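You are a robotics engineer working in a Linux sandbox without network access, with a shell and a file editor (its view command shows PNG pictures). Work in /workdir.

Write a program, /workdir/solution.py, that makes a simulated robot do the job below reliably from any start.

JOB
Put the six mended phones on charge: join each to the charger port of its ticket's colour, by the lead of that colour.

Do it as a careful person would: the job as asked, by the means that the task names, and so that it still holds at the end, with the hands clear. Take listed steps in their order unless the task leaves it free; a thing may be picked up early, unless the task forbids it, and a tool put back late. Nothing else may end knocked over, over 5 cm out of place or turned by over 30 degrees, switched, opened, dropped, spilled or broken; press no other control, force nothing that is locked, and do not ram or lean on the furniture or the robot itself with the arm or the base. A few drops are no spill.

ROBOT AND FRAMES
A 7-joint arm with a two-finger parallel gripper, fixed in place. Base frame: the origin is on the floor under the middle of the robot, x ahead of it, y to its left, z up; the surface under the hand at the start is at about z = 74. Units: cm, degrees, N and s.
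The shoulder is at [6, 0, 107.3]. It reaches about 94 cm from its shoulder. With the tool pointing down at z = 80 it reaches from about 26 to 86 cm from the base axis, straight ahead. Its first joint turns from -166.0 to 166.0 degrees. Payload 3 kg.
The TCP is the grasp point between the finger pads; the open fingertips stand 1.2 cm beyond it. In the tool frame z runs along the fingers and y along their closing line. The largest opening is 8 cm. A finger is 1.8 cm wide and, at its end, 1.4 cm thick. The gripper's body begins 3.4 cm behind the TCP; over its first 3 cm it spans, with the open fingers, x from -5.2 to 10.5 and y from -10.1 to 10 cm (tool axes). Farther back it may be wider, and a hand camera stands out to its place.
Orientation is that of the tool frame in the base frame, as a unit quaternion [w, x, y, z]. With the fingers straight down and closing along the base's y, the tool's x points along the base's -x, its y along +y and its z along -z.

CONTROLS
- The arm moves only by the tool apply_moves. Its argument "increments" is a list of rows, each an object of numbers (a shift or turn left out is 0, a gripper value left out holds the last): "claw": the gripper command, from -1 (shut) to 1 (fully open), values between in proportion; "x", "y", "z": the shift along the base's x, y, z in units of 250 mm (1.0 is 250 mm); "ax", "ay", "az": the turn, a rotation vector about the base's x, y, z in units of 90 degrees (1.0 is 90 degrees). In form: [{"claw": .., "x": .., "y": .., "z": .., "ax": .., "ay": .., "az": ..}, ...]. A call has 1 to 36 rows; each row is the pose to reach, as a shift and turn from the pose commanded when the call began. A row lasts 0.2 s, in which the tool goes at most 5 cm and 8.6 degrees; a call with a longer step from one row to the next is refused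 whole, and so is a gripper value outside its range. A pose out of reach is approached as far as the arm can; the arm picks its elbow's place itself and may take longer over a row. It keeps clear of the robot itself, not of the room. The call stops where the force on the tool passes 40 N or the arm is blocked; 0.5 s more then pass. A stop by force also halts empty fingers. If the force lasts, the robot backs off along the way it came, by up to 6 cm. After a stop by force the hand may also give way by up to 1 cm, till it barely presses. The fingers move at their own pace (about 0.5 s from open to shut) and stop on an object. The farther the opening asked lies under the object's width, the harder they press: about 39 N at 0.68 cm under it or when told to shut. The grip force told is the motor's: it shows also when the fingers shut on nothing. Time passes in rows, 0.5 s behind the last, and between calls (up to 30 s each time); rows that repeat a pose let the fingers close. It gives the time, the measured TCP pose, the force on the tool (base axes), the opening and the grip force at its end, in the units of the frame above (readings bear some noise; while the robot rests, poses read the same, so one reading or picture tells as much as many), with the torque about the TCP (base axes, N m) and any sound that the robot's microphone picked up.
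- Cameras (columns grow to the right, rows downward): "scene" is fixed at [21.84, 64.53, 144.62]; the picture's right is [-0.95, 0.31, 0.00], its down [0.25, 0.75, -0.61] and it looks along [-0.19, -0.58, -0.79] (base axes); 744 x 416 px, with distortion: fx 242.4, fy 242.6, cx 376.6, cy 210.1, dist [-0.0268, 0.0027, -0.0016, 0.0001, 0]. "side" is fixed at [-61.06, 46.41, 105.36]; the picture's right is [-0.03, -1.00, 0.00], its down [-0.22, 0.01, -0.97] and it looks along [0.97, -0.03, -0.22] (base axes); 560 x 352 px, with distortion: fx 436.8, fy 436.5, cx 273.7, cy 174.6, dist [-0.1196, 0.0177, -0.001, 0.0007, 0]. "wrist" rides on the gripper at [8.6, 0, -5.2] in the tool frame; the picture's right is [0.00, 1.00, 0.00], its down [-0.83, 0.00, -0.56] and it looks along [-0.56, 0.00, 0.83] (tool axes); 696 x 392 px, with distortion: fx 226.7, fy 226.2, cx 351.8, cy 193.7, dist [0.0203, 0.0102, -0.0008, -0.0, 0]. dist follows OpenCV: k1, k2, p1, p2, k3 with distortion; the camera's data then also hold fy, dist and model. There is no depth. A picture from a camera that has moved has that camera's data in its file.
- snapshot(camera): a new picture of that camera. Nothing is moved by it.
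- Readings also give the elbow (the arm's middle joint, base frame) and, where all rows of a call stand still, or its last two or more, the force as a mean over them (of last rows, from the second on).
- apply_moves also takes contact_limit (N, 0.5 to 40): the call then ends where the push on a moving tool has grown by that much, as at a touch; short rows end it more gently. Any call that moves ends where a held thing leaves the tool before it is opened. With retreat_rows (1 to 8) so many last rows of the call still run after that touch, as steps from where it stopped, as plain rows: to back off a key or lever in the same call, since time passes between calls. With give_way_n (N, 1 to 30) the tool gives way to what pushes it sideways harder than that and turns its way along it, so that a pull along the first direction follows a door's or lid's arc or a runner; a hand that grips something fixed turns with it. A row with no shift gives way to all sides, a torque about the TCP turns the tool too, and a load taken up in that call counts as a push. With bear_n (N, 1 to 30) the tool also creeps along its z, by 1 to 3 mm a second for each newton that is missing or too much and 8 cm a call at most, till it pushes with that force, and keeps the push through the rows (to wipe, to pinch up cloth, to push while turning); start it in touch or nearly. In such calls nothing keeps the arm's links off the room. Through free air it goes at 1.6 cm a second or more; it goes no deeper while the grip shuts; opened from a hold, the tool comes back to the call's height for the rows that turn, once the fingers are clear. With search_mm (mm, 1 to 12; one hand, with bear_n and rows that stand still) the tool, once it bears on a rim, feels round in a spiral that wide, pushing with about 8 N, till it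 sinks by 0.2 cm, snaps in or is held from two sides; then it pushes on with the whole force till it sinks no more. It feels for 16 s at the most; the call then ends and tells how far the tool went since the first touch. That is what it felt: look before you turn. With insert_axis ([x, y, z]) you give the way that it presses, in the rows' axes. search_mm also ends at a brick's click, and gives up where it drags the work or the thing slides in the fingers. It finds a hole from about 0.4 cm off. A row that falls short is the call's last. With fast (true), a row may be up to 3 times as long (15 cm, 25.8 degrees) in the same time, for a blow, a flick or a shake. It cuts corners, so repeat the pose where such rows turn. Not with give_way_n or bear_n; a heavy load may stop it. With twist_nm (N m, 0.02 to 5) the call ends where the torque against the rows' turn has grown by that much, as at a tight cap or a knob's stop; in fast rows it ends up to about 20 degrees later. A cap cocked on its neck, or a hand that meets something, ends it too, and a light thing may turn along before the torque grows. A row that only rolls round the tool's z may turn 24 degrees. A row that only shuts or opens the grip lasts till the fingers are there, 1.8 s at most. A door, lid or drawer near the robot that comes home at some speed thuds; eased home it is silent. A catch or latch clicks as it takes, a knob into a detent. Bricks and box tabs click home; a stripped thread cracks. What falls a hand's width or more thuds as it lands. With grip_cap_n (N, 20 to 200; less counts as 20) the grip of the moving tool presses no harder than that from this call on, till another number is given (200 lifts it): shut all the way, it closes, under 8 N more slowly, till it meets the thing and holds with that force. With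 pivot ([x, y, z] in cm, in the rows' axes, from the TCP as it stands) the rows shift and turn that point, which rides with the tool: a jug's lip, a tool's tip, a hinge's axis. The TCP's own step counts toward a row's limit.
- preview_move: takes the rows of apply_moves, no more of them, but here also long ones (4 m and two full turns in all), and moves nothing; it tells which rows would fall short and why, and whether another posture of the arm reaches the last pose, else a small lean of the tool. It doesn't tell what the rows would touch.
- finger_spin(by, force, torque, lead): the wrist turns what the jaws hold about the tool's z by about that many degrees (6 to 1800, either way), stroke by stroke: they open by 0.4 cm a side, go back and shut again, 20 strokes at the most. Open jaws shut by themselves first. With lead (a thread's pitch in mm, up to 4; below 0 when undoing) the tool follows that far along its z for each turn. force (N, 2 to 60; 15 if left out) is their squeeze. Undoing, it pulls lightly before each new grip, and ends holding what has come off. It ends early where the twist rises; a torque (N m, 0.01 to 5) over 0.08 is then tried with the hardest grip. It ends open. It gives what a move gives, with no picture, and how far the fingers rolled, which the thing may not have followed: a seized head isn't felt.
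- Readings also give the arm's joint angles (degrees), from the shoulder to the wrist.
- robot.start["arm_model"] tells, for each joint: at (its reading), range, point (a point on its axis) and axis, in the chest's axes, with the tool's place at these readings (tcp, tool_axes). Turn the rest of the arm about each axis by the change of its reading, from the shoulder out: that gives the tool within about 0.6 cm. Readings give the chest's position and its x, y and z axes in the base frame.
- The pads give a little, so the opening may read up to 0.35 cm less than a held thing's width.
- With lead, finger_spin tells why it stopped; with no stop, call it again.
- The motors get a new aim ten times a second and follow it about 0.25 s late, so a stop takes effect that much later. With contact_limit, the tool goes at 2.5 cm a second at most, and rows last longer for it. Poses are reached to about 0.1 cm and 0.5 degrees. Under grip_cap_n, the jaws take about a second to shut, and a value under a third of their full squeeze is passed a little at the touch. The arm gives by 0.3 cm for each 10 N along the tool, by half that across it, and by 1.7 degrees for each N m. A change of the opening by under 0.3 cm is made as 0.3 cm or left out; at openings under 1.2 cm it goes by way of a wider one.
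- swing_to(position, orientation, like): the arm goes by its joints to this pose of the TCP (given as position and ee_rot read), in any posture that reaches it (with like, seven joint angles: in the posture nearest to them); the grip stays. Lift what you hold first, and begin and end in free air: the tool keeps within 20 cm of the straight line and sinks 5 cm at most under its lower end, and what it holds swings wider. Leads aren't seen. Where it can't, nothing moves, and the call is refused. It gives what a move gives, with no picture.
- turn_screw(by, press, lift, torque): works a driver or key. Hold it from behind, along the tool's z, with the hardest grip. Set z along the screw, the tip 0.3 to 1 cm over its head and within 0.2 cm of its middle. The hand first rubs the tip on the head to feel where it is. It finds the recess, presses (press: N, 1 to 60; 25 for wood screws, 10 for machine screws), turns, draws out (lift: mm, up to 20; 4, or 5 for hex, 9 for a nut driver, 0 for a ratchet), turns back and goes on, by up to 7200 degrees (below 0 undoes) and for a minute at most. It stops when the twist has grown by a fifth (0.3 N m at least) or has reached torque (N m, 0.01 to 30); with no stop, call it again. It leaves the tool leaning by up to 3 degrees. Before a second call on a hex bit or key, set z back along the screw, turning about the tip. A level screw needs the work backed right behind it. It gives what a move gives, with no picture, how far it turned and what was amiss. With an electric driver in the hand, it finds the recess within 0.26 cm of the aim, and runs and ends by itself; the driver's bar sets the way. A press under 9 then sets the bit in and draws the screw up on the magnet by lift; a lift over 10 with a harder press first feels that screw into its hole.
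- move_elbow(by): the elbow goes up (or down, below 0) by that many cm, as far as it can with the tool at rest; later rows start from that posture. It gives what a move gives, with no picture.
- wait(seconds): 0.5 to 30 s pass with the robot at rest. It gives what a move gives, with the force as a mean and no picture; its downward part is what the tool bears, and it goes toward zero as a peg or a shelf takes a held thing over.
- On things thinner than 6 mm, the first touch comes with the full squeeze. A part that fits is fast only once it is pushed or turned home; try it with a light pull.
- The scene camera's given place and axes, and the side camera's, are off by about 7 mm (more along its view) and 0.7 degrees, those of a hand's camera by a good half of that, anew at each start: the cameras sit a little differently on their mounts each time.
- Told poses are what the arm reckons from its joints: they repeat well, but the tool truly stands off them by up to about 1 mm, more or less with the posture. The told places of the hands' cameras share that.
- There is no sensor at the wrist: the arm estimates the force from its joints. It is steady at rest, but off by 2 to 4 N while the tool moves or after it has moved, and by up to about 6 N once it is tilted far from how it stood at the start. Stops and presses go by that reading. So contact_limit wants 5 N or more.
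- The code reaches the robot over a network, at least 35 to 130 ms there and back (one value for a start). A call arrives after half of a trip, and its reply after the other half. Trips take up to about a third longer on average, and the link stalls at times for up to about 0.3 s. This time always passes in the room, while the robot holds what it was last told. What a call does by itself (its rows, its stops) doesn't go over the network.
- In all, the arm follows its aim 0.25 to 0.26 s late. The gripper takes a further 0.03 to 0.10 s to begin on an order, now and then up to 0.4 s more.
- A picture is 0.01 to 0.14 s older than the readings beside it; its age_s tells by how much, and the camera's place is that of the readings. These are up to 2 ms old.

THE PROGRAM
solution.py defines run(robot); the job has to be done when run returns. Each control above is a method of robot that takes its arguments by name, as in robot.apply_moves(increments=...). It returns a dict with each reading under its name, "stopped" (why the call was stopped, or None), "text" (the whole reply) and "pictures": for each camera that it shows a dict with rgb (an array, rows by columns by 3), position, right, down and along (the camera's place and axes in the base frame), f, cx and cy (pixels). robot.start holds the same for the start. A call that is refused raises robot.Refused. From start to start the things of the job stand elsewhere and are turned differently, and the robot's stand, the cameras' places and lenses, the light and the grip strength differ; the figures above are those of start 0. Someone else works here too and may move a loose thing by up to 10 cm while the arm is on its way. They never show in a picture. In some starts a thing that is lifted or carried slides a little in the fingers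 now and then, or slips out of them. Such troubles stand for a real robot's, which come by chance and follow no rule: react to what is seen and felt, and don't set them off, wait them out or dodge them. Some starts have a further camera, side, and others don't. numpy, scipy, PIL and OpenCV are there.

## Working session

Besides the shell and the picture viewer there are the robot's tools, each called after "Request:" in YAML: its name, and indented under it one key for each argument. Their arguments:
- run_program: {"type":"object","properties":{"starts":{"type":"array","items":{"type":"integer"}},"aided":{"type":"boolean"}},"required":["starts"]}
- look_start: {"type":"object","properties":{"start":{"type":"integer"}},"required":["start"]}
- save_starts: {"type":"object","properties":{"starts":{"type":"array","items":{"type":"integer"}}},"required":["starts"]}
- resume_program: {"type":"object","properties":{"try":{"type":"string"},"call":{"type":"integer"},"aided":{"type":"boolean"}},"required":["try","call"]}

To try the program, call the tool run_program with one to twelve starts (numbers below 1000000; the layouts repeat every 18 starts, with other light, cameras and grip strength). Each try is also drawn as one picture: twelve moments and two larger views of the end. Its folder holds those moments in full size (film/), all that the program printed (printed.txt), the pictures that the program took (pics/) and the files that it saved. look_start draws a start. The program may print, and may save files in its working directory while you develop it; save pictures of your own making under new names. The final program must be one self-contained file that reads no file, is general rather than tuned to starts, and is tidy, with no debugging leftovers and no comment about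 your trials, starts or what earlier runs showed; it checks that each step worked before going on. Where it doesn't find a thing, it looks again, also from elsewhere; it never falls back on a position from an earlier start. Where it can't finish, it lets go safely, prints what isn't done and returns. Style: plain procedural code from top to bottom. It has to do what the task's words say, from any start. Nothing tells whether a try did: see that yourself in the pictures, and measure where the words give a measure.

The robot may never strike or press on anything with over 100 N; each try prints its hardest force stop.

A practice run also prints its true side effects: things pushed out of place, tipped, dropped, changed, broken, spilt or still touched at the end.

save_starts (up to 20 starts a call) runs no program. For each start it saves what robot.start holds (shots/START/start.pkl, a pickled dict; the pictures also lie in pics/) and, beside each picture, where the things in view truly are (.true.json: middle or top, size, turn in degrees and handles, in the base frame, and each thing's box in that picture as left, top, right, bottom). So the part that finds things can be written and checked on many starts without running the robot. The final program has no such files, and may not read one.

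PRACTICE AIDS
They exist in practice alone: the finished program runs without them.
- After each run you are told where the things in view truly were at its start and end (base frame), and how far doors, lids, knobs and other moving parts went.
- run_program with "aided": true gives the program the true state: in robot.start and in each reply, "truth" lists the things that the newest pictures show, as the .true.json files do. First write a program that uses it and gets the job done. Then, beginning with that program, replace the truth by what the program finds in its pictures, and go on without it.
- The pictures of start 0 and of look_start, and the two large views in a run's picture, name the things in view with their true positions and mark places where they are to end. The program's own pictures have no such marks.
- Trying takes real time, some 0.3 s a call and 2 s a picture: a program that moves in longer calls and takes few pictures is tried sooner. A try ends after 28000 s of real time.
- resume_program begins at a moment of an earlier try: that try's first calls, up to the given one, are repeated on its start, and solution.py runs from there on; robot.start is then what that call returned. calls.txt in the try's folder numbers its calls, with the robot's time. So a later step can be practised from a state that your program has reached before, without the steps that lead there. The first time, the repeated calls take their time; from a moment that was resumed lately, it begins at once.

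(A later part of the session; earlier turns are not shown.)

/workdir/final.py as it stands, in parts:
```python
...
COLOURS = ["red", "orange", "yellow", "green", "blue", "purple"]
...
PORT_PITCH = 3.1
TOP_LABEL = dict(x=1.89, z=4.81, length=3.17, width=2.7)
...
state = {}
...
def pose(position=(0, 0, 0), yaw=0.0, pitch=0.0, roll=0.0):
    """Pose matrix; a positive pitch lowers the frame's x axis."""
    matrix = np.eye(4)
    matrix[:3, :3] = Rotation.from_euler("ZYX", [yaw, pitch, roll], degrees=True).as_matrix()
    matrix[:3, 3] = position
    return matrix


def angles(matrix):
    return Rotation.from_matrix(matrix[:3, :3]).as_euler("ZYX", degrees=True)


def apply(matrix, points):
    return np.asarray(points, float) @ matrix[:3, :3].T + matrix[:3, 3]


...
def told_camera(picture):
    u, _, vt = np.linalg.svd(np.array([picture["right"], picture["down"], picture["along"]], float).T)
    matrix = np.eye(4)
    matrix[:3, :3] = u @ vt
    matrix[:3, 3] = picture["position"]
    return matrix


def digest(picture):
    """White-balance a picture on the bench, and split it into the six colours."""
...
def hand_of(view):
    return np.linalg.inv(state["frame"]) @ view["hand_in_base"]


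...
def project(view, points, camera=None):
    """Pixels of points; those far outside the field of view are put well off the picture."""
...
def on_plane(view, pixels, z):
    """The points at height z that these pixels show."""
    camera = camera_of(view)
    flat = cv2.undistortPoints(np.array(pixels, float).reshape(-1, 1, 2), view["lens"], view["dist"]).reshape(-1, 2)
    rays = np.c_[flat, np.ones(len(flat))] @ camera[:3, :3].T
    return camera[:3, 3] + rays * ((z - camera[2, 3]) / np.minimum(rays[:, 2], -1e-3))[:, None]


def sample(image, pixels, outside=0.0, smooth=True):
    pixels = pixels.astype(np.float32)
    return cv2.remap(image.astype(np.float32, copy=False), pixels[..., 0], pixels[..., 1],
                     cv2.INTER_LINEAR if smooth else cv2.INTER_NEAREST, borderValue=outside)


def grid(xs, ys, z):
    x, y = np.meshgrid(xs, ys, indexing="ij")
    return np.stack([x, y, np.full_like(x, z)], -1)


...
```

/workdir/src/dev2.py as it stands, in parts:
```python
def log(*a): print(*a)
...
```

View /workdir/v/a.png

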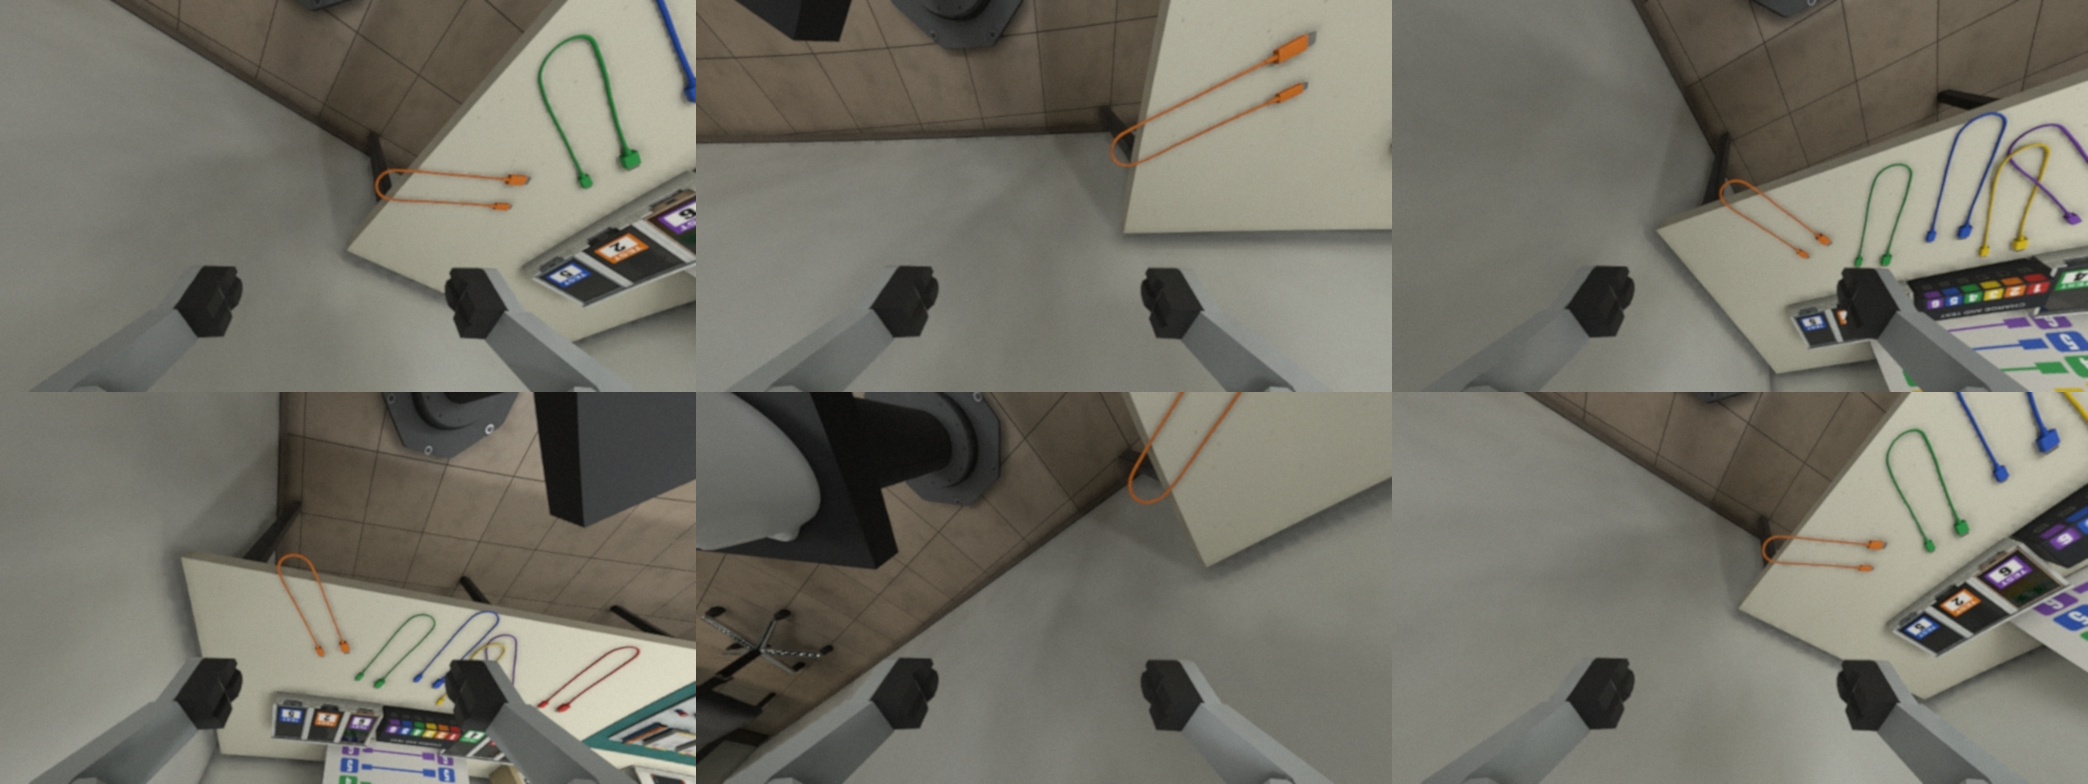

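```bash
cd /workdir && cat > t_fc.py <<'E'
import glob,cv2,json,sys,numpy as np,pickle,itertools
import final as F
from final import *
def load(n):
    d=pickle.load(open(n+'.pkl','rb')); p=d['picture']; p['rgb']=cv2.imread(n+'.png')[:,:,::-1].copy(); F.state.update(d['state'])
    v=F.digest(p); v['rgb']=p['rgb']; v['hand_in_base']=F.told_camera(p)@np.linalg.inv(F.state['told_mount']); return v
ims=[]
for i in (3,4,8,9):
    view=load(f'runs/049_start5176/w{i:03d}'); print(i,hand_of(view)[:3,3].round(1),angles(hand_of(view)).round())
    for colour in range(6):
        mask = cv2.morphologyEx((view["label"] == colour).astype(np.uint8), cv2.MORPH_CLOSE, np.ones((3, 3)))
        _, _, stats, middles = cv2.connectedComponentsWithStats(mask)
        print('  ',COLOURS[colour],[(int(s[4]),*on_plane(view,m,4.81)[0][:2].round(1).tolist()) for s,m in zip(stats[1:],middles[1:]) if s[4]>=5 and np.linalg.norm(on_plane(view,m,4.81)[0][:2]-[51,55])<13])
    x,y=project(view,[51,55,4.81]).astype(int); x=min(x,696-90)
    pal=np.array([[0,0,255],[0,140,255],[0,255,255],[0,200,0],[255,0,0],[200,0,160],[60,60,60]],np.uint8)
    ims.append(cv2.resize(np.hstack([view['rgb'][y-30:y+30,x-90:x+90,::-1],pal[view['label']][y-30:y+30,x-90:x+90]]),None,fx=4,fy=4,interpolation=0))
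cv2.imwrite('v/a.png',np.vstack(ims))
E
python t_fc.py; python - <<'E'
import glob
for r in sorted(glob.glob('/workdir/runs/04[259]_*')):
    print(r[-13:],end=' ')
E
for r in runs/049_*; do head -1 $r/joints.txt; done; ls shots | wc -l
```

```text
3 [41.7  1.  26. ] [21.  0. -0.]
   red [(473, 49.9, 62.4)]
   orange [(434, 52.1, 60.0)]
   yellow [(418, 40.9, 47.1), (393, 54.3, 57.7)]
   green [(9, 44.6, 64.3), (248, 48.0, 67.0), (302, 56.5, 55.3)]
   blue [(352, 59.0, 53.2)]
   purple [(285, 61.2, 50.8)]
4 [41.7  1.  26. ] [57.  0.  0.]
   red [(189, 50.4, 62.5)]
   orange [(194, 52.6, 60.0)]
   yellow [(55, 47.6, 46.2), (181, 54.9, 57.7)]
   green [(124, 56.9, 55.1)]
   blue [(206, 59.6, 53.3)]
   purple [(177, 61.8, 50.7)]
8 [41.7  1.1 36. ] [21.  0. -0.]
   red [(318, 49.9, 61.9)]
   orange [(287, 52.0, 59.5)]
   yellow [(215, 41.8, 49.2), (273, 54.3, 57.2)]
   green [(374, 46.6, 67.2), (209, 56.5, 54.9)]
   blue [(270, 59.0, 52.9)]
   purple [(221, 61.2, 50.5)]
9 [41.7  1.  36. ] [57. -0. -0.]
   red [(151, 50.4, 62.1)]
   orange [(153, 52.5, 59.4)]
   yellow [(43, 48.0, 47.7), (83, 44.4, 51.4), (157, 54.8, 57.3)]
   green [(93, 56.9, 54.7), (35, 49.7, 67.2)]
   blue [(169, 59.5, 52.8)]
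   purple [(135, 61.6, 50.2)]
042_start3007 042_start3028 042_start3049 042_start3070 042_start3091 042_start3112 042_start3134 042_start3155 042_start3176 042_start3197 042_start3218 042_start3239 045_start4012 045_start4016 045_start4032 045_start4053 045_start4074 045_start4095 045_start4116 045_start4137 045_start4147 045_start4166 045_start4180 045_start4205 049_start5004 049_start5015 049_start5023 049_start5033 049_start5042 049_start5061 049_start5080 049_start5099 049_start5118 049_start5138 049_start5157 049_start5176 1.2 18.7 -30.5 -0.1 157.9 -0.1 52.8 15.2 39.4 11.3 26.0 4.0 0.0 -0.0
1.2 12.9 -25.0 0.5 153.6 0.2 51.4 14.9 43.1 8.8 26.0 -2.0 0.0 0.0
3.8 76.5 -15.8 9.6 145.1 3.4 50.4 13.0 8.8 43.1 26.0 71.0 -0.0 -0.0
3.0 76.4 -31.2 -9.5 158.2 -6.2 53.1 20.0 19.6 32.4 26.0 52.0 0.0 -0.0
4.4 75.3 -19.7 25.6 147.0 10.8 51.5 6.6 -2.1 41.0 26.0 86.0 0.0 -0.0
3.6 88.2 -21.2 -7.7 150.1 -3.6 51.1 18.0 12.7 39.5 26.0 65.0 0.0 -0.0
3.0 74.3 -22.7 -6.6 151.6 -3.6 50.9 17.7 21.0 36.4 26.0 53.0 -0.0 -0.0
2.2 46.2 -22.3 -1.4 151.3 -0.5 50.9 16.4 34.0 27.9 26.0 29.0 0.0 0.0
2.2 50.4 -21.5 -1.1 150.7 -0.2 50.9 16.5 32.0 30.3 25.9 33.0 0.0 0.0
2.0 45.5 -22.3 -2.4 151.2 -1.0 51.2 16.4 34.8 26.9 26.0 28.0 0.0 0.0
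1.8 40.9 -22.9 -2.3 151.8 -1.1 51.2 16.2 36.6 24.4 26.0 23.0 0.0 0.0
1.4 -2.2 -29.7 3.9 157.4 2.5 52.5 13.2 41.7 1.0 26.0 -14.0 0.0 -0.0
18
```

View /workdir/v/a.png

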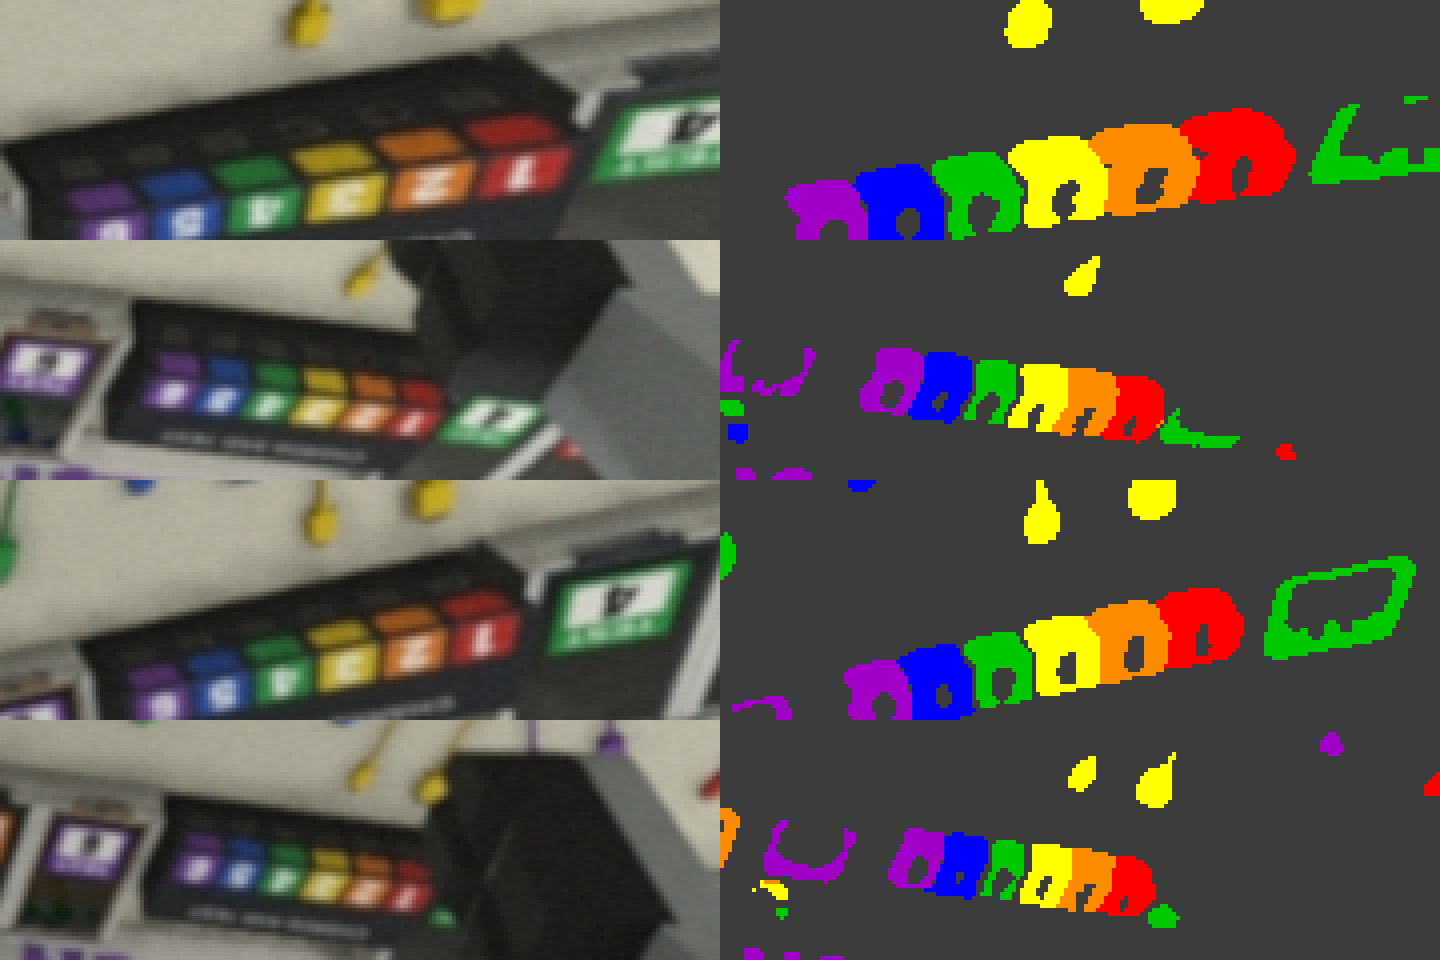

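```bash
cd /workdir && cat > t_fc2.py <<'E'
import glob,cv2,json,sys,numpy as np,pickle,itertools
import final as F
from final import *
mount=pickle.load(open('runs/037_start444/w010.pkl','rb'))['state']['told_mount']
def pics(run): return sorted(glob.glob(f'{run}/pics/*wrist.png'),key=lambda f:int(f.split('/')[-1].split('_')[0]))
def view(f):
    p=json.load(open(f[:-3]+'json')); p['rgb']=cv2.imread(f)[:,:,::-1].copy()
    v=F.digest(p); v['rgb']=p['rgb']; v['hand_in_base']=F.told_camera(p)@np.linalg.inv(mount); return v
F.state.update(frame=F.pose([0,0,74.]),told_mount=mount,mount=mount,home=set())
def cands(view):
    blobs = []
    for colour in range(len(COLOURS)):
        mask = cv2.morphologyEx((view["label"] == colour).astype(np.uint8), cv2.MORPH_CLOSE, np.ones((3, 3)))
        _, _, stats, middles = cv2.connectedComponentsWithStats(mask)
        blobs += [(colour, stat[4], *on_plane(view, middle, TOP_LABEL["z"])[0]) for stat, middle in zip(stats[1:], middles[1:]) if stat[4] >= 15]
    blobs = np.array(blobs).reshape(-1, 5); out=[]
    for right, left in itertools.permutations(blobs[:, 2:], 2):
        if not 0.85 < np.linalg.norm(left - right) / (5 * PORT_PITCH) < 1.15: continue
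        middle = (left + right) / 2
        charger = pose([middle[0], middle[1], 0], np.degrees(np.arctan2(right[0] - left[0], left[1] - right[1])))@ pose([-TOP_LABEL["x"], 0, 0])
        apart = np.linalg.norm(np.linspace(right, left, 6)[:, None] - blobs[:, 2:], axis=2)
        row = blobs[apart.argmin(1)]
        if (middle - [0,0,-74]) @ charger[:3, 0] < 0 or apart.min(1).max() > 1.0 or len(set(row[:, 0])) < 6: continue
        lid = apply(charger, grid(np.arange(3.0,9.1,0.6), np.linspace(-8, 8, 17), TOP_LABEL["z"]))
        out.append((row[:,1].sum(),charger[:2,3].round(1),round(angles(charger)[0]),''.join(COLOURS[int(c)][0] for c in row[:,0]),np.median(sample(view["grey"], project(view, lid), 1.0),1).round(2)))
    return sorted(out,key=lambda it:-it[0])
if __name__=='__main__':
  for run in sorted(glob.glob('runs/04[59]_*')):
    for f in pics(run)[1:11]:
        v=view(f)
        if hand_of(v)[2,3]<25: break
        c=cands(v); print(run[9:],hand_of(v)[:3,3].round(),round(angles(hand_of(v))[0]),len(c),*(c[0][1:] if c else ()),'ODD' if any(x[3]!='pbgyor' for x in c) else '')
E
python t_fc2.py | cut -c1-190
```

```text
start4012 [ 9. 43. 26.] 69 1 [32.1 59.3] 45 pbgyor [0.79 0.65 0.48 0.32 0.24 0.25 0.25 0.27 0.32 0.35 0.27] 
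start4016 [ 5. 44. 26.] 75 1 [28.7 56.6] 45 pbgyor [0.76 0.8  0.55 0.25 0.25 0.25 0.25 0.25 0.25 0.26 0.24] 
start4032 [40. 17. 26.] 11 0 
start4032 [40. 17. 26.] -24 0 
start4032 [40. 17. 26.] 46 1 [35.8 56.8] 42 pbgyor [0.78 0.77 0.69 0.47 0.27 0.27 0.27 0.28 0.42 0.51 0.36] 
start4032 [40. 17. 26.] 81 1 [36.2 57.4] 45 pbgyor [0.86 0.91 0.69 0.38 0.3  0.3  0.3  0.35 0.59 0.62 0.4 ] 
start4053 [39. 20. 26.] 15 0 
start4053 [39. 20. 26.] -20 0 
start4053 [39. 20. 26.] 50 1 [35.3 55.7] 38 pbgyor [0.63 0.61 0.6  0.35 0.25 0.25 0.25 0.25 0.3  0.59 0.24] 
start4074 [-1. 44. 26.] 84 1 [32.8 53.6] 45 pbgyor [0.68 0.55 0.55 0.27 0.23 0.23 0.24 0.23 0.49 0.46 0.28] 
start4095 [36. 25. 26.] 24 1 [32.5 53.2] 45 pbgyor [0.8  0.78 0.57 0.26 0.26 0.26 0.26 0.29 0.54 0.49 0.25] 
start4116 [33. 29. 26.] 31 0 
start4116 [33. 29. 26.] -5 0 
start4116 [33. 29. 26.] 66 0 
start4116 [33. 29. 26.] 101 0 
start4116 [33. 29. 26.] -39 0 
start4116 [33. 29. 36.] 31 1 [56.5 -0.9] 0 pbgyor [0.57 0.58 0.4  0.23 0.23 0.23 0.23 0.3  0.48 0.43 0.22] 
start4137 [-8. 40. 26.] 94 0 
start4137 [-8. 40. 26.] 59 0 
start4137 [-8. 40. 26.] 129 0 
start4137 [-8. 40. 26.] 164 0 
start4137 [-8. 40. 26.] 24 0 
start4137 [-8. 40. 36.] 94 1 [35.3 56.8] 45 pbgyor [0.83 0.87 0.65 0.3  0.26 0.27 0.26 0.28 0.51 0.5  0.27] 
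start4147 [ 3. 41. 26.] 79 0 
start4147 [ 3. 41. 26.] 44 1 [32.5 59.9] 46 pbgyor [0.65 0.65 0.61 0.39 0.26 0.27 0.27 0.26 0.37 0.59 0.37] 
start4166 [-4. 44. 26.] 87 1 [32.6 60.1] 46 pbgyor [0.74 0.74 0.64 0.5  0.29 0.27 0.27 0.27 0.39 0.6  0.48] 
start4166 [-4. 44. 26.] 52 0 
start4166 [-4. 44. 26.] 122 0 
start4166 [-4. 44. 26.] 157 0 
start4166 [-4. 44. 26.] 17 0 
start4166 [-4. 44. 36.] 87 1 [32.7 60.1] 45 pbgyor [0.8  0.75 0.61 0.35 0.27 0.27 0.26 0.3  0.49 0.51 0.32] 
start4180 [40. 18. 26.] 12 0 
start4180 [40. 18. 26.] -23 0 
start4180 [40. 18. 26.] 47 1 [31.6 62. ] 43 pbgyor [0.77 0.8  0.7  0.48 0.28 0.27 0.27 0.27 0.38 0.58 0.47] 
start4180 [40. 18. 26.] 82 1 [31.9 61.9] 45 pbgyor [0.84 0.81 0.67 0.39 0.29 0.29 0.29 0.32 0.51 0.62 0.44] 
start4205 [ 5. 39. 26.] 76 1 [41.  55.6] 45 pbgyor [0.74 0.77 0.77 0.48 0.29 0.29 0.29 0.31 0.59 0.61 0.35] 
start4205 [ 5. 39. 26.] 41 1 [40.9 56.6] 45 pbgyor [0.91 0.89 0.71 0.42 0.31 0.31 0.32 0.38 0.59 0.65 0.38] 
start4205 [ 5. 39. 26.] 111 0 
start4205 [ 5. 39. 26.] 146 0 
start4205 [ 5. 39. 26.] 6 0 
start4205 [ 5. 39. 36.] 76 1 [41.2 56.3] 45 pbgyor [0.96 0.94 0.64 0.3  0.28 0.28 0.28 0.38 0.63 0.48 0.29] 
start5004 [39. 11. 26.] 3 0 
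start5004 [39. 11. 26.] -31 0 
start5004 [39. 11. 26.] 38 1 [35.9 56.2] 46 pbgyor [0.76 0.73 0.7  0.38 0.27 0.28 0.27 0.28 0.51 0.58 0.36] 
start5015 [43.  9. 26.] -2 0 
start5015 [43.  9. 26.] -37 0 
start5015 [43.  9. 26.] 33 1 [42.8 54.5] 45 pbgyor [0.73 0.74 0.73 0.42 0.28 0.28 0.28 0.32 0.55 0.6  0.32] 
start5015 [43.  9. 26.] 68 1 [43.1 54.5] 45 pbgyor [0.8  0.81 0.79 0.46 0.32 0.31 0.31 0.37 0.56 0.6  0.4 ] 
start5015 [43.  9. 26.] -72 0 
start5015 [43.  9. 36.] -2 0 
start5015 [43.  9. 36.] -37 0 
start5015 [43.  9. 36.] 33 1 [42.9 55.2] 45 pbgyor [0.76 0.76 0.6  0.32 0.28 0.28 0.28 0.4  0.58 0.46 0.3 ] 
start5023 [ 9. 43. 26.] 71 1 [38.5 52.4] 49 pbgyor [0.72 0.64 0.58 0.4  0.25 0.25 0.25 0.25 0.27 0.56 0.39] 
start5033 [20. 32. 26.] 52 1 [43.9 57.8] 45 pbgyor [0.76 0.78 0.75 0.54 0.3  0.28 0.28 0.28 0.37 0.55 0.53] 
start5033 [20. 32. 26.] 17 0 
start5033 [20. 32. 26.] 87 0 
start5033 [20. 32. 26.] 122 1 [43.5 58.1] 45 pbgyor [0.69 0.7  0.66 0.28 0.26 0.25 0.26 0.25 0.48 0.6  0.34] 
start5042 [-2. 41. 26.] 86 1 [29.8 56.9] 45 pbgyor [0.73 0.71 0.64 0.44 0.27 0.28 0.28 0.27 0.43 0.59 0.45] 
start5042 [-2. 41. 26.] 51 0 
start5042 [-2. 41. 26.] 121 0 
start5042 [-2. 41. 26.] 156 0 
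start5042 [-2. 41. 26.] 16 1 [28.9 56.8] 45 pbgyor [0.66 0.61 0.52 0.34 0.24 0.24 0.24 0.26 0.42 0.5  0.37] 
start5061 [13. 39. 26.] 65 1 [34.6 55.1] 39 pbgyor [0.52 0.6  0.54 0.37 0.26 0.25 0.26 0.25 0.27 0.43 0.29] 
start5080 [21. 36. 26.] 53 1 [31.7 60.5] 45 pbgyor [0.79 0.73 0.55 0.25 0.25 0.25 0.25 0.26 0.54 0.5  0.24] 
start5099 [34. 28. 26.] 29 1 [33.2 54.1] 45 pbgyor [0.81 0.8  0.56 0.26 0.25 0.24 0.25 0.28 0.54 0.51 0.27] 
start5118 [32. 30. 26.] 33 1 [32.5 52.8] 45 pbgyor [0.8  0.77 0.42 0.24 0.24 0.24 0.24 0.38 0.59 0.34 0.25] 
start5138 [35. 27. 26.] 27 1 [32.2 59.8] 45 pbgyor [0.77 0.69 0.57 0.27 0.27 0.27 0.27 0.33 0.56 0.46 0.26] 
start5157 [37. 24. 26.] 23 1 [32.8 54.5] 44 pbgyor [0.8  0.75 0.57 0.26 0.26 0.26 0.26 0.26 0.54 0.53 0.26] 
start5176 [42.  1. 26.] -14 0 
start5176 [42.  1. 26.] -48 0 
start5176 [42.  1. 26.] 21 1 [54.2 55.3] 44 pbgyor [1.16 1.18 1.2  1.13 0.82 0.46 0.4  0.4  0.41 0.55 0.79] 
start5176 [42.  1. 26.] 57 1 [54.7 55.3] 44 pbgyor [1.22 1.35 1.24 1.02 0.71 0.5  0.4  0.39 0.43 0.59 0.71] 
start5176 [42.  1. 26.] -83 0 
start5176 [42.  1. 36.] -13 0 
start5176 [42.  1. 36.] -48 0 
start5176 [42.  1. 36.] 21 1 [54.2 54.9] 45 pbgyor [1.03 1.01 0.95 0.69 0.38 0.32 0.32 0.33 0.45 0.67 0.65] 
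start5176 [42.  1. 36.] 57 1 [54.6 54.8] 43 pbgyor [1.15 1.14 1.   0.7  0.46 0.36 0.35 0.37 0.51 0.7  0.65] 
start5176 [42.  1. 36.] -84 0 
```

```bash
cd /workdir && python - <<'E'
import glob,re
n=0
for f in sorted(glob.glob('runs/049*/log.txt')):
    L=open(f).read().split('\n')
    for i,l in enumerate(L):
        if l.startswith('  SEAT') and i+1<len(L) and not L[i+1].startswith('  socket') and not L[i+1].startswith('  SEAT') and not L[i+1].startswith('home') and not L[i+1].startswith('  UW') and L[i+1].strip():
            nm=' '.join(l.split()[1:3]); after=next((m for m in L[i+1:] if m.startswith('  SEAT '+nm)),'')
            print(f[5:-8],l[7:48],'|',L[i+1][:40].strip(),'|',after[7+len(nm)+5:44]); n+=1
print(n)
E
python t_end.py '049_start50*' '049_start511*' '049_start513*' '049_start515*'; cat lq.sh; grep -E '^[0-9]|PULLED|put down|UNCLEAN|push False|no pinch|DRAW|drag \[|no drag|not there' runs/049_start5042/log.txt | cut -c1-90
```

```text
049_start5004 wide orange plug 0.1 [-0. -0.  0.] [0.93] | sleeve 0.42 |  0.04 [ 0. -0.  0.] [
049_start5004 wide green plug 0.12 [-3. -0.  0.] [0.93] | sleeve 0.45 |  0.07 [-0. -0.  0.] [0
049_start5015 wide green plug 0.13 [ 4. -0.  0.] [0.93] | sleeve 0.43 |  0.1 [ 1. -0.  0.] [0.
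049_start5023 wide orange plug 0.11 [-2. -0.  0.] [0.93 | sleeve 0.44 |  0.01 [ 1. -0.  0.] [
049_start5023 wide green plug 0.13 [ 3. -0.  0.] [0.91] | sleeve 0.44 |  0.07 [ 1. -0.  0.] [0
049_start5033 wide green plug 0.12 [ 2. -0.  0.] [0.93] | sleeve 0.45 |  0.07 [ 1. -0.  0.] [0
049_start5042 slim yellow plug 0.03 [ 1. -0. -0.] [0.93 | sleeve 0.4 |  -0.01 [ 2. -0. -0.] 
049_start5042 wide orange plug 0.1 [ 4. -1.  0.] [0.94] | sleeve 0.42 |  0.06 [ 2. -0.  0.] [
049_start5042 wide blue plug 0.28 [ 7. -1.  0.] [0.94] | sleeve 0.42 |  0.06 [ 1. -0.  0.] [0.
049_start5080 slim yellow plug 0.05 [ 1. -0.  0.] [0.92 | sleeve 0.41 |  0.06 [ 0. -0.  0.] [
049_start5080 wide orange plug 0.11 [ 2. -0.  0.] [0.93 | sleeve 0.43 |  0.05 [ 1. -0.  0.] [
049_start5080 wide green plug 0.1 [-3.  0.  0.] [0.93] | sleeve 0.43 |  0.09 [-0. -0.  0.] [0
049_start5080 slim yellow plug 0.06 [ 0. -0.  0.] [0.92 | sleeve 0.39 |  0.06 [ 1. -0.  0.] [
049_start5138 wide orange plug 0.1 [-2. -0.  0.] [0.91] | sleeve 0.44 |  0.05 [ 1. -0.  0.] [
14
start5004  Sy-12/+1 Sr-08/+1 Sg-08/+1 Wr+07/-0 Wo+04/+0 Wy+04/-0 Wg+07/-0 Wb+07/+1 Wp+08/+3 Sp-06/+0 So-10/-0 Sb-09/-0
start5015  Sy-12/+1 Sr-07/+1 Sg-06/+1 Wr+02/+0 Wo+10/-2 Wy+02/+0 Wg+10/+1 Wb+01/+1 Wp+07/+2 Sp-05/+1 So-11/-1 Sb-10/-1
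start5023  Sy-08/+1 Sr-05/+2 Sg-04/+2 Wr+08/-0 Wo+01/+1 Wy+02/+0 Wg+07/+1 Wb+04/+1 Wp+06/+4 Sp-03/+1 So-06/-0 Sb-05/+0
start5033  Sy-11/+2 Sr-08/+1 Sg-09/+0 Wr+04/-0 Wo+08/-1 Wy+03/+0 Wg+07/+1 Wb+07/+1 Wp+08/+4 Sp-06/+0 So-13/-1 Sb-09/-1
start5042  Sy-01/+2 Sr-06/+1 Sg-07/+1 Wr+06/-0 Wo+06/+2 Wy+05/-0 Wg+09/-4 Wb+06/+1 Wp+07/-1 Sp-03/+1 So-11/+0 Sb-05/-1
start5061  Sy-11/+0 Sr-07/+1 Sg-07/+1 Wr+07/-1 Wo+10/-0 Wy+02/-0 Wg+09/-3 Wb+07/+1 Wp+07/+3 Sp-06/+1 So-12/+0 Sb-10/-1
start5080  Sy+06/+1 Sr-03/+1 Sg-04/+1 Wr+08/-0 Wo+06/+1 Wy+08/+0 Wg+04/-0 Wb+07/+1 Wp+08/+3 Sp-03/+1 So-06/-0 Sb-07/+0
start5099  Sy-10/+1 Sr-07/+1 Sg-07/+1 Wr+03/-2 Wo+05/-2 Wy+01/+0 Wg+07/+3 Wb+03/+1 Wp+07/+2 Sp-04/+1 So-10/-1 Sb-05/+0
start5118  Sy-09/+1 Sr-08/+1 Sg-07/-0 Wr+02/-0 Wo+04/+1 Wy+01/+0 Wg+09/-2 Wb+05/+0 Wp+08/+2 Sp-04/+1 So-08/-1 Sb-07/-0
start5138  Sy-07/+1 Sr-07/+1 Sg-09/+1 Wr+04/+0 Wo+05/+1 Wy+04/+1 Wg+08/+3 Wb+07/+1 Wp+07/+2 Sp-08/+0 So-11/-1 Sb-09/-0
start5157  Sy-09/+1 Sr-07/+1 Sg-08/+1 Wr+07/-3 Wo+03/+1 Wy+09/+3 Wg+10/-3 Wb+08/+1 Wp+06/+2 Sp-04/+0 So-10/-0 Sb-08/-1
cd /workdir; python lg.py "$@" | grep -v -E '^[0-9]+ [WS][a-z]+ / [0-9]+ \[[^|]*\|OK [0-9]+N gap[-0-9.]+$' | sed -E 's/\|pinch \[[^]]*\] [0-9.]+ spot/|/' | grep -v -E '^[0-9]+ LAY [a-z]+ [-0-9.]+ [01]\.[0-9] w[0-9]+ \| \[[^]]*\] [-0-9.]+ off [012]\.[0-9] c [01]\.[0-9] [-0-9.]+$' | cut -c1-${W:-260}
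0 wide orange plug of 12 [ -8.3 -32.8   0.4] [30.  0.  0.] t 71.2 [w22] [w23]
1 slim orange plug of 11 [ -6.9 -28.5   0.3] [-70.   0.   0.] t 163.3 [w30] [w31]
2 LAY red 35.0 0.8 t 235.6 [w38] [w39]
3 slim red plug of 9 [-18.1  25.8   0.3] [-30.   0.   0.] t 318.3 [w45] [w46]
4 wide red plug of 8 [-10.1  36.1   0.4] [30.  0.  0.] t 392.7 [w53] [w54]
5 LAY purple -32.5 0.1 t 474.0 [w61] [w62]
6 wide purple plug of 7 [-10.5 -29.3   0.4] [-10.   0.   0.] t 554.5 [w68] [w69]
7 slim purple plug of 6 [ -9.3 -35.6   0.3] [-60.   0.   0.] t 639.0 [w76] [w77]
8 LAY green 32.5 0.1 t 727.6 [w84] [w85]
9 slim green plug of 6 [-16.   23.9   0.3] [-30.   0.   0.] t 807.1 [w91] [w92]
10 wide green plug of 5 [-9.4 31.6  0.4] [40.  0.  0.] t 877.1 [w99] [w100]
11 LAY blue -32.5 0.1 t 961.0 [w107] [w108]
12 wide blue plug of 4 [-13.5 -29.7   0.4] [0. 0. 0.] t 1032.2 [w114] [w115]
  drag [-20.8 -29. ] [-2.  -5.7 -0. ] 0.9 [w118] [w119] [w120] [w121] [w122]
13 slim blue plug of 4 [-12.7 -31.    0.3] [40.  0.  0.] t 1092.7 [w123] [w124]
  drag [-25.  -34.7] [ 0.1 -6.  -0. ] 6.6 [w129] [w130] [w131] [w132] [w133]
14 LAY yellow 32.5 0.1 t 1157.8 [w134] [w135]
15 slim yellow plug of 4 [-11.3  33.2   0.3] [0. 0. 0.] t 1241.9 [w141] [w142]
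16 wide yellow plug of 3 [-18.4  40.5   0.4] [50.  0.  0.] t 1307.1 [w149] [w150]
17 slim blue plug of 2 [-19.9 -30.9   0.3] [80.  0.  0.] t 1395.1 [w157] [w158]
  drag [-22.5 -41.8] [ 3.6 -4.8 -0. ] 0.4 [w161] [w162] [w163] [w164] [w165]
18 LAY blue -32.5 0.1 t 1450.3 [w166] [w167]
  no pinch [-26.1 -48.1   0.2] [w168] [w169] [w170] [w171] [w172]
19 LAY blue -32.5 0.1 t 1486.4 [w173] [w174]
  no pinch [-26.1 -48.    0.2] [w175] [w176] [w177] [w178] [w179]
20 wide blue plug of 2 [-17.8 -34.4   0.4] [70.  0.  0.] t 1522.5 [w180] [w181]
21 slim blue plug of 1 [ -6.1 -15.6   0.3] [10.  0.  0.] t 1604.9 [w188] [w189]
  drag [-16.9 -15.6] [-2.1 -3.4 -0. ] 2.1
22 slim blue plug of 1 [ -5.9 -15.7   0.3] [0. 0. 0.] t 1656.4 [w197] [w198]
  drag [ -9.7 -15.9] [-1.3  3.8 -0. ] 1.6
23 slim blue plug of 1 [ -5.6 -15.9   0.3] [0. 0. 0.] t 1707.0 [w206] [w207]
  UNCLEAN True
  put down [ -7.  -27.4   0. ] [w211] [w212] [w213] [w214] [w215]
  PULLED slim purple plug 0 45
24 slim purple plug of 2 [ -2.1 -18.3   0.3] [70.  0.  0.] t 1777.6 [w216] [w217]
25 slim purple plug of 2 [ -1.9 -17.7   0.3] [70.  0.  0.] t 1820.8 [w225] [w226]
26 slim purple plug of 2 [ -1.9 -17.7   0.3] [70.  0.  0.] t 1867.8 [w234] [w235]
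27 LAY blue -16.6 0.8 t 1914.7 [w243] [w244]
  DRAW
28 LAY purple -15.0 0.3 t 1970.6 [w250] [w251]
  DRAW [w252] [w253] [w254] [w255] [w256]
29 slim blue plug of 2 [ -4.3 -23.9   0.3] [-40.   0.   0.] t 2024.8 [w257] [w258]
  drag [ -8.4 -20.9] [-3.6 -1.8 -0. ] 1.7
30 slim purple plug of 2 [ -7.5 -16.7   0.3] [0. 0. 0.] t 2088.4 [w266] [w267]
  push False [-2.5  0.7 -1.8] [ 0.02 -0.09 -0.15] -0.75:0.74:[-1,0,-1] -0.6:0.59:[-1,0,0] 
31 slim blue plug of 1 [ -4.8 -24.1   0.3] [-40.   0.   0.] t 2196.7 [w275] [w276]
  drag [ -8.8 -20.9] [-6.  -0.3 -0. ] 1.2
32 slim blue plug of 1 [ -4.9 -23.8   0.3] [-30.   0.   0.] t 2257.2 [w284] [w285]
  drag [ -9.5 -19.8] [-6.  -0.2 -0. ] 1.3 [w288] [w289] [w290] [w291] [w292]
  PULLED slim orange plug 0 72
33 slim orange plug of 2 [ -6.7 -24.2   0.3] [-30.   0.   0.] t 2320.4 [w293] [w294]
34 LAY blue -16.6 0.1 t 2391.9 [w301] [w302]
35 slim blue plug of 1 [ -4.9 -24.7   0.3] [-50.   0.   0.] t 2434.7 [w308] [w309]
  drag [ -9.8 -19.7] [-3.9 -0.8 -0. ] 1.4
36 slim blue plug of 1 [ -5.4 -24.7   0.3] [-50.   0.   0.] t 2500.6 [w317] [w318]
  drag [ -9.8 -20.5] [-6.   0.5 -0. ] 1.0
  PULLED slim orange plug 7 65
37 slim orange plug of 2 [ -1.3 -23.8   0.3] [-10.   0.   0.] t 2561.2 [w326] [w327]
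  UNCLEAN False
  put down [ -9.4 -13.    0. ]
38 slim orange plug of 2 [ -7.6 -13.4   0.3] [20.  0.  0.] t 2632.4 [w336] [w337]
39 slim blue plug of 1 [ -5.5 -27.6   0.3] [-50.   0.   0.] t 2713.9 [w344] [w345]
  push False [-0.8 -0.   0.6] [ 0.16  0.15 -0.26] 0.17:0.1:[5,2,-1] 0.32:0.1:[8,3,-2] 0.47
  push False [ 0.8  1.1 -0.2] [ 0.12  0.04 -0.22] 0.1:0.17:[5,1,-1] 0.25:0.17:[7,0,-1] 0.4
  push False [ 1.1  1.3 -2.3] [ 0.15  0.05 -0.25] -0.08:0.33:[6,0,-1] 0.07:0.34:[7,-1,0] 0
```

```bash
cd /workdir && ls runs/049_start5042 | grep '^s[0-9]' | tr '\n' ' '; python - <<'E'
import cv2,numpy as np
ims=[]
for n in (113,122,156,179,187,196,205,215,256,283,292,316):
    im=cv2.imread(f'runs/049_start5042/s{n:03d}.png')[40:,:520]; cv2.putText(im,str(n),(5,18),0,.6,(255,0,255),2); ims.append(im)
cv2.imwrite('v/a.png',np.vstack([np.hstack(ims[i:i+4]) for i in range(0,12,4)]))
E
```

```text
s021.png s029.png s037.png s044.png s052.png s060.png s067.png s075.png s083.png s090.png s098.png s106.png s113.png s122.png s133.png s140.png s148.png s156.png s165.png s172.png s179.png s187.png s196.png s205.png s215.png s224.png s233.png s242.png s249.png s256.png s265.png s274.png s283.png s292.png s300.png s307.png s316.png s325.png s335.png s343.png s351.png s368.png 
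```

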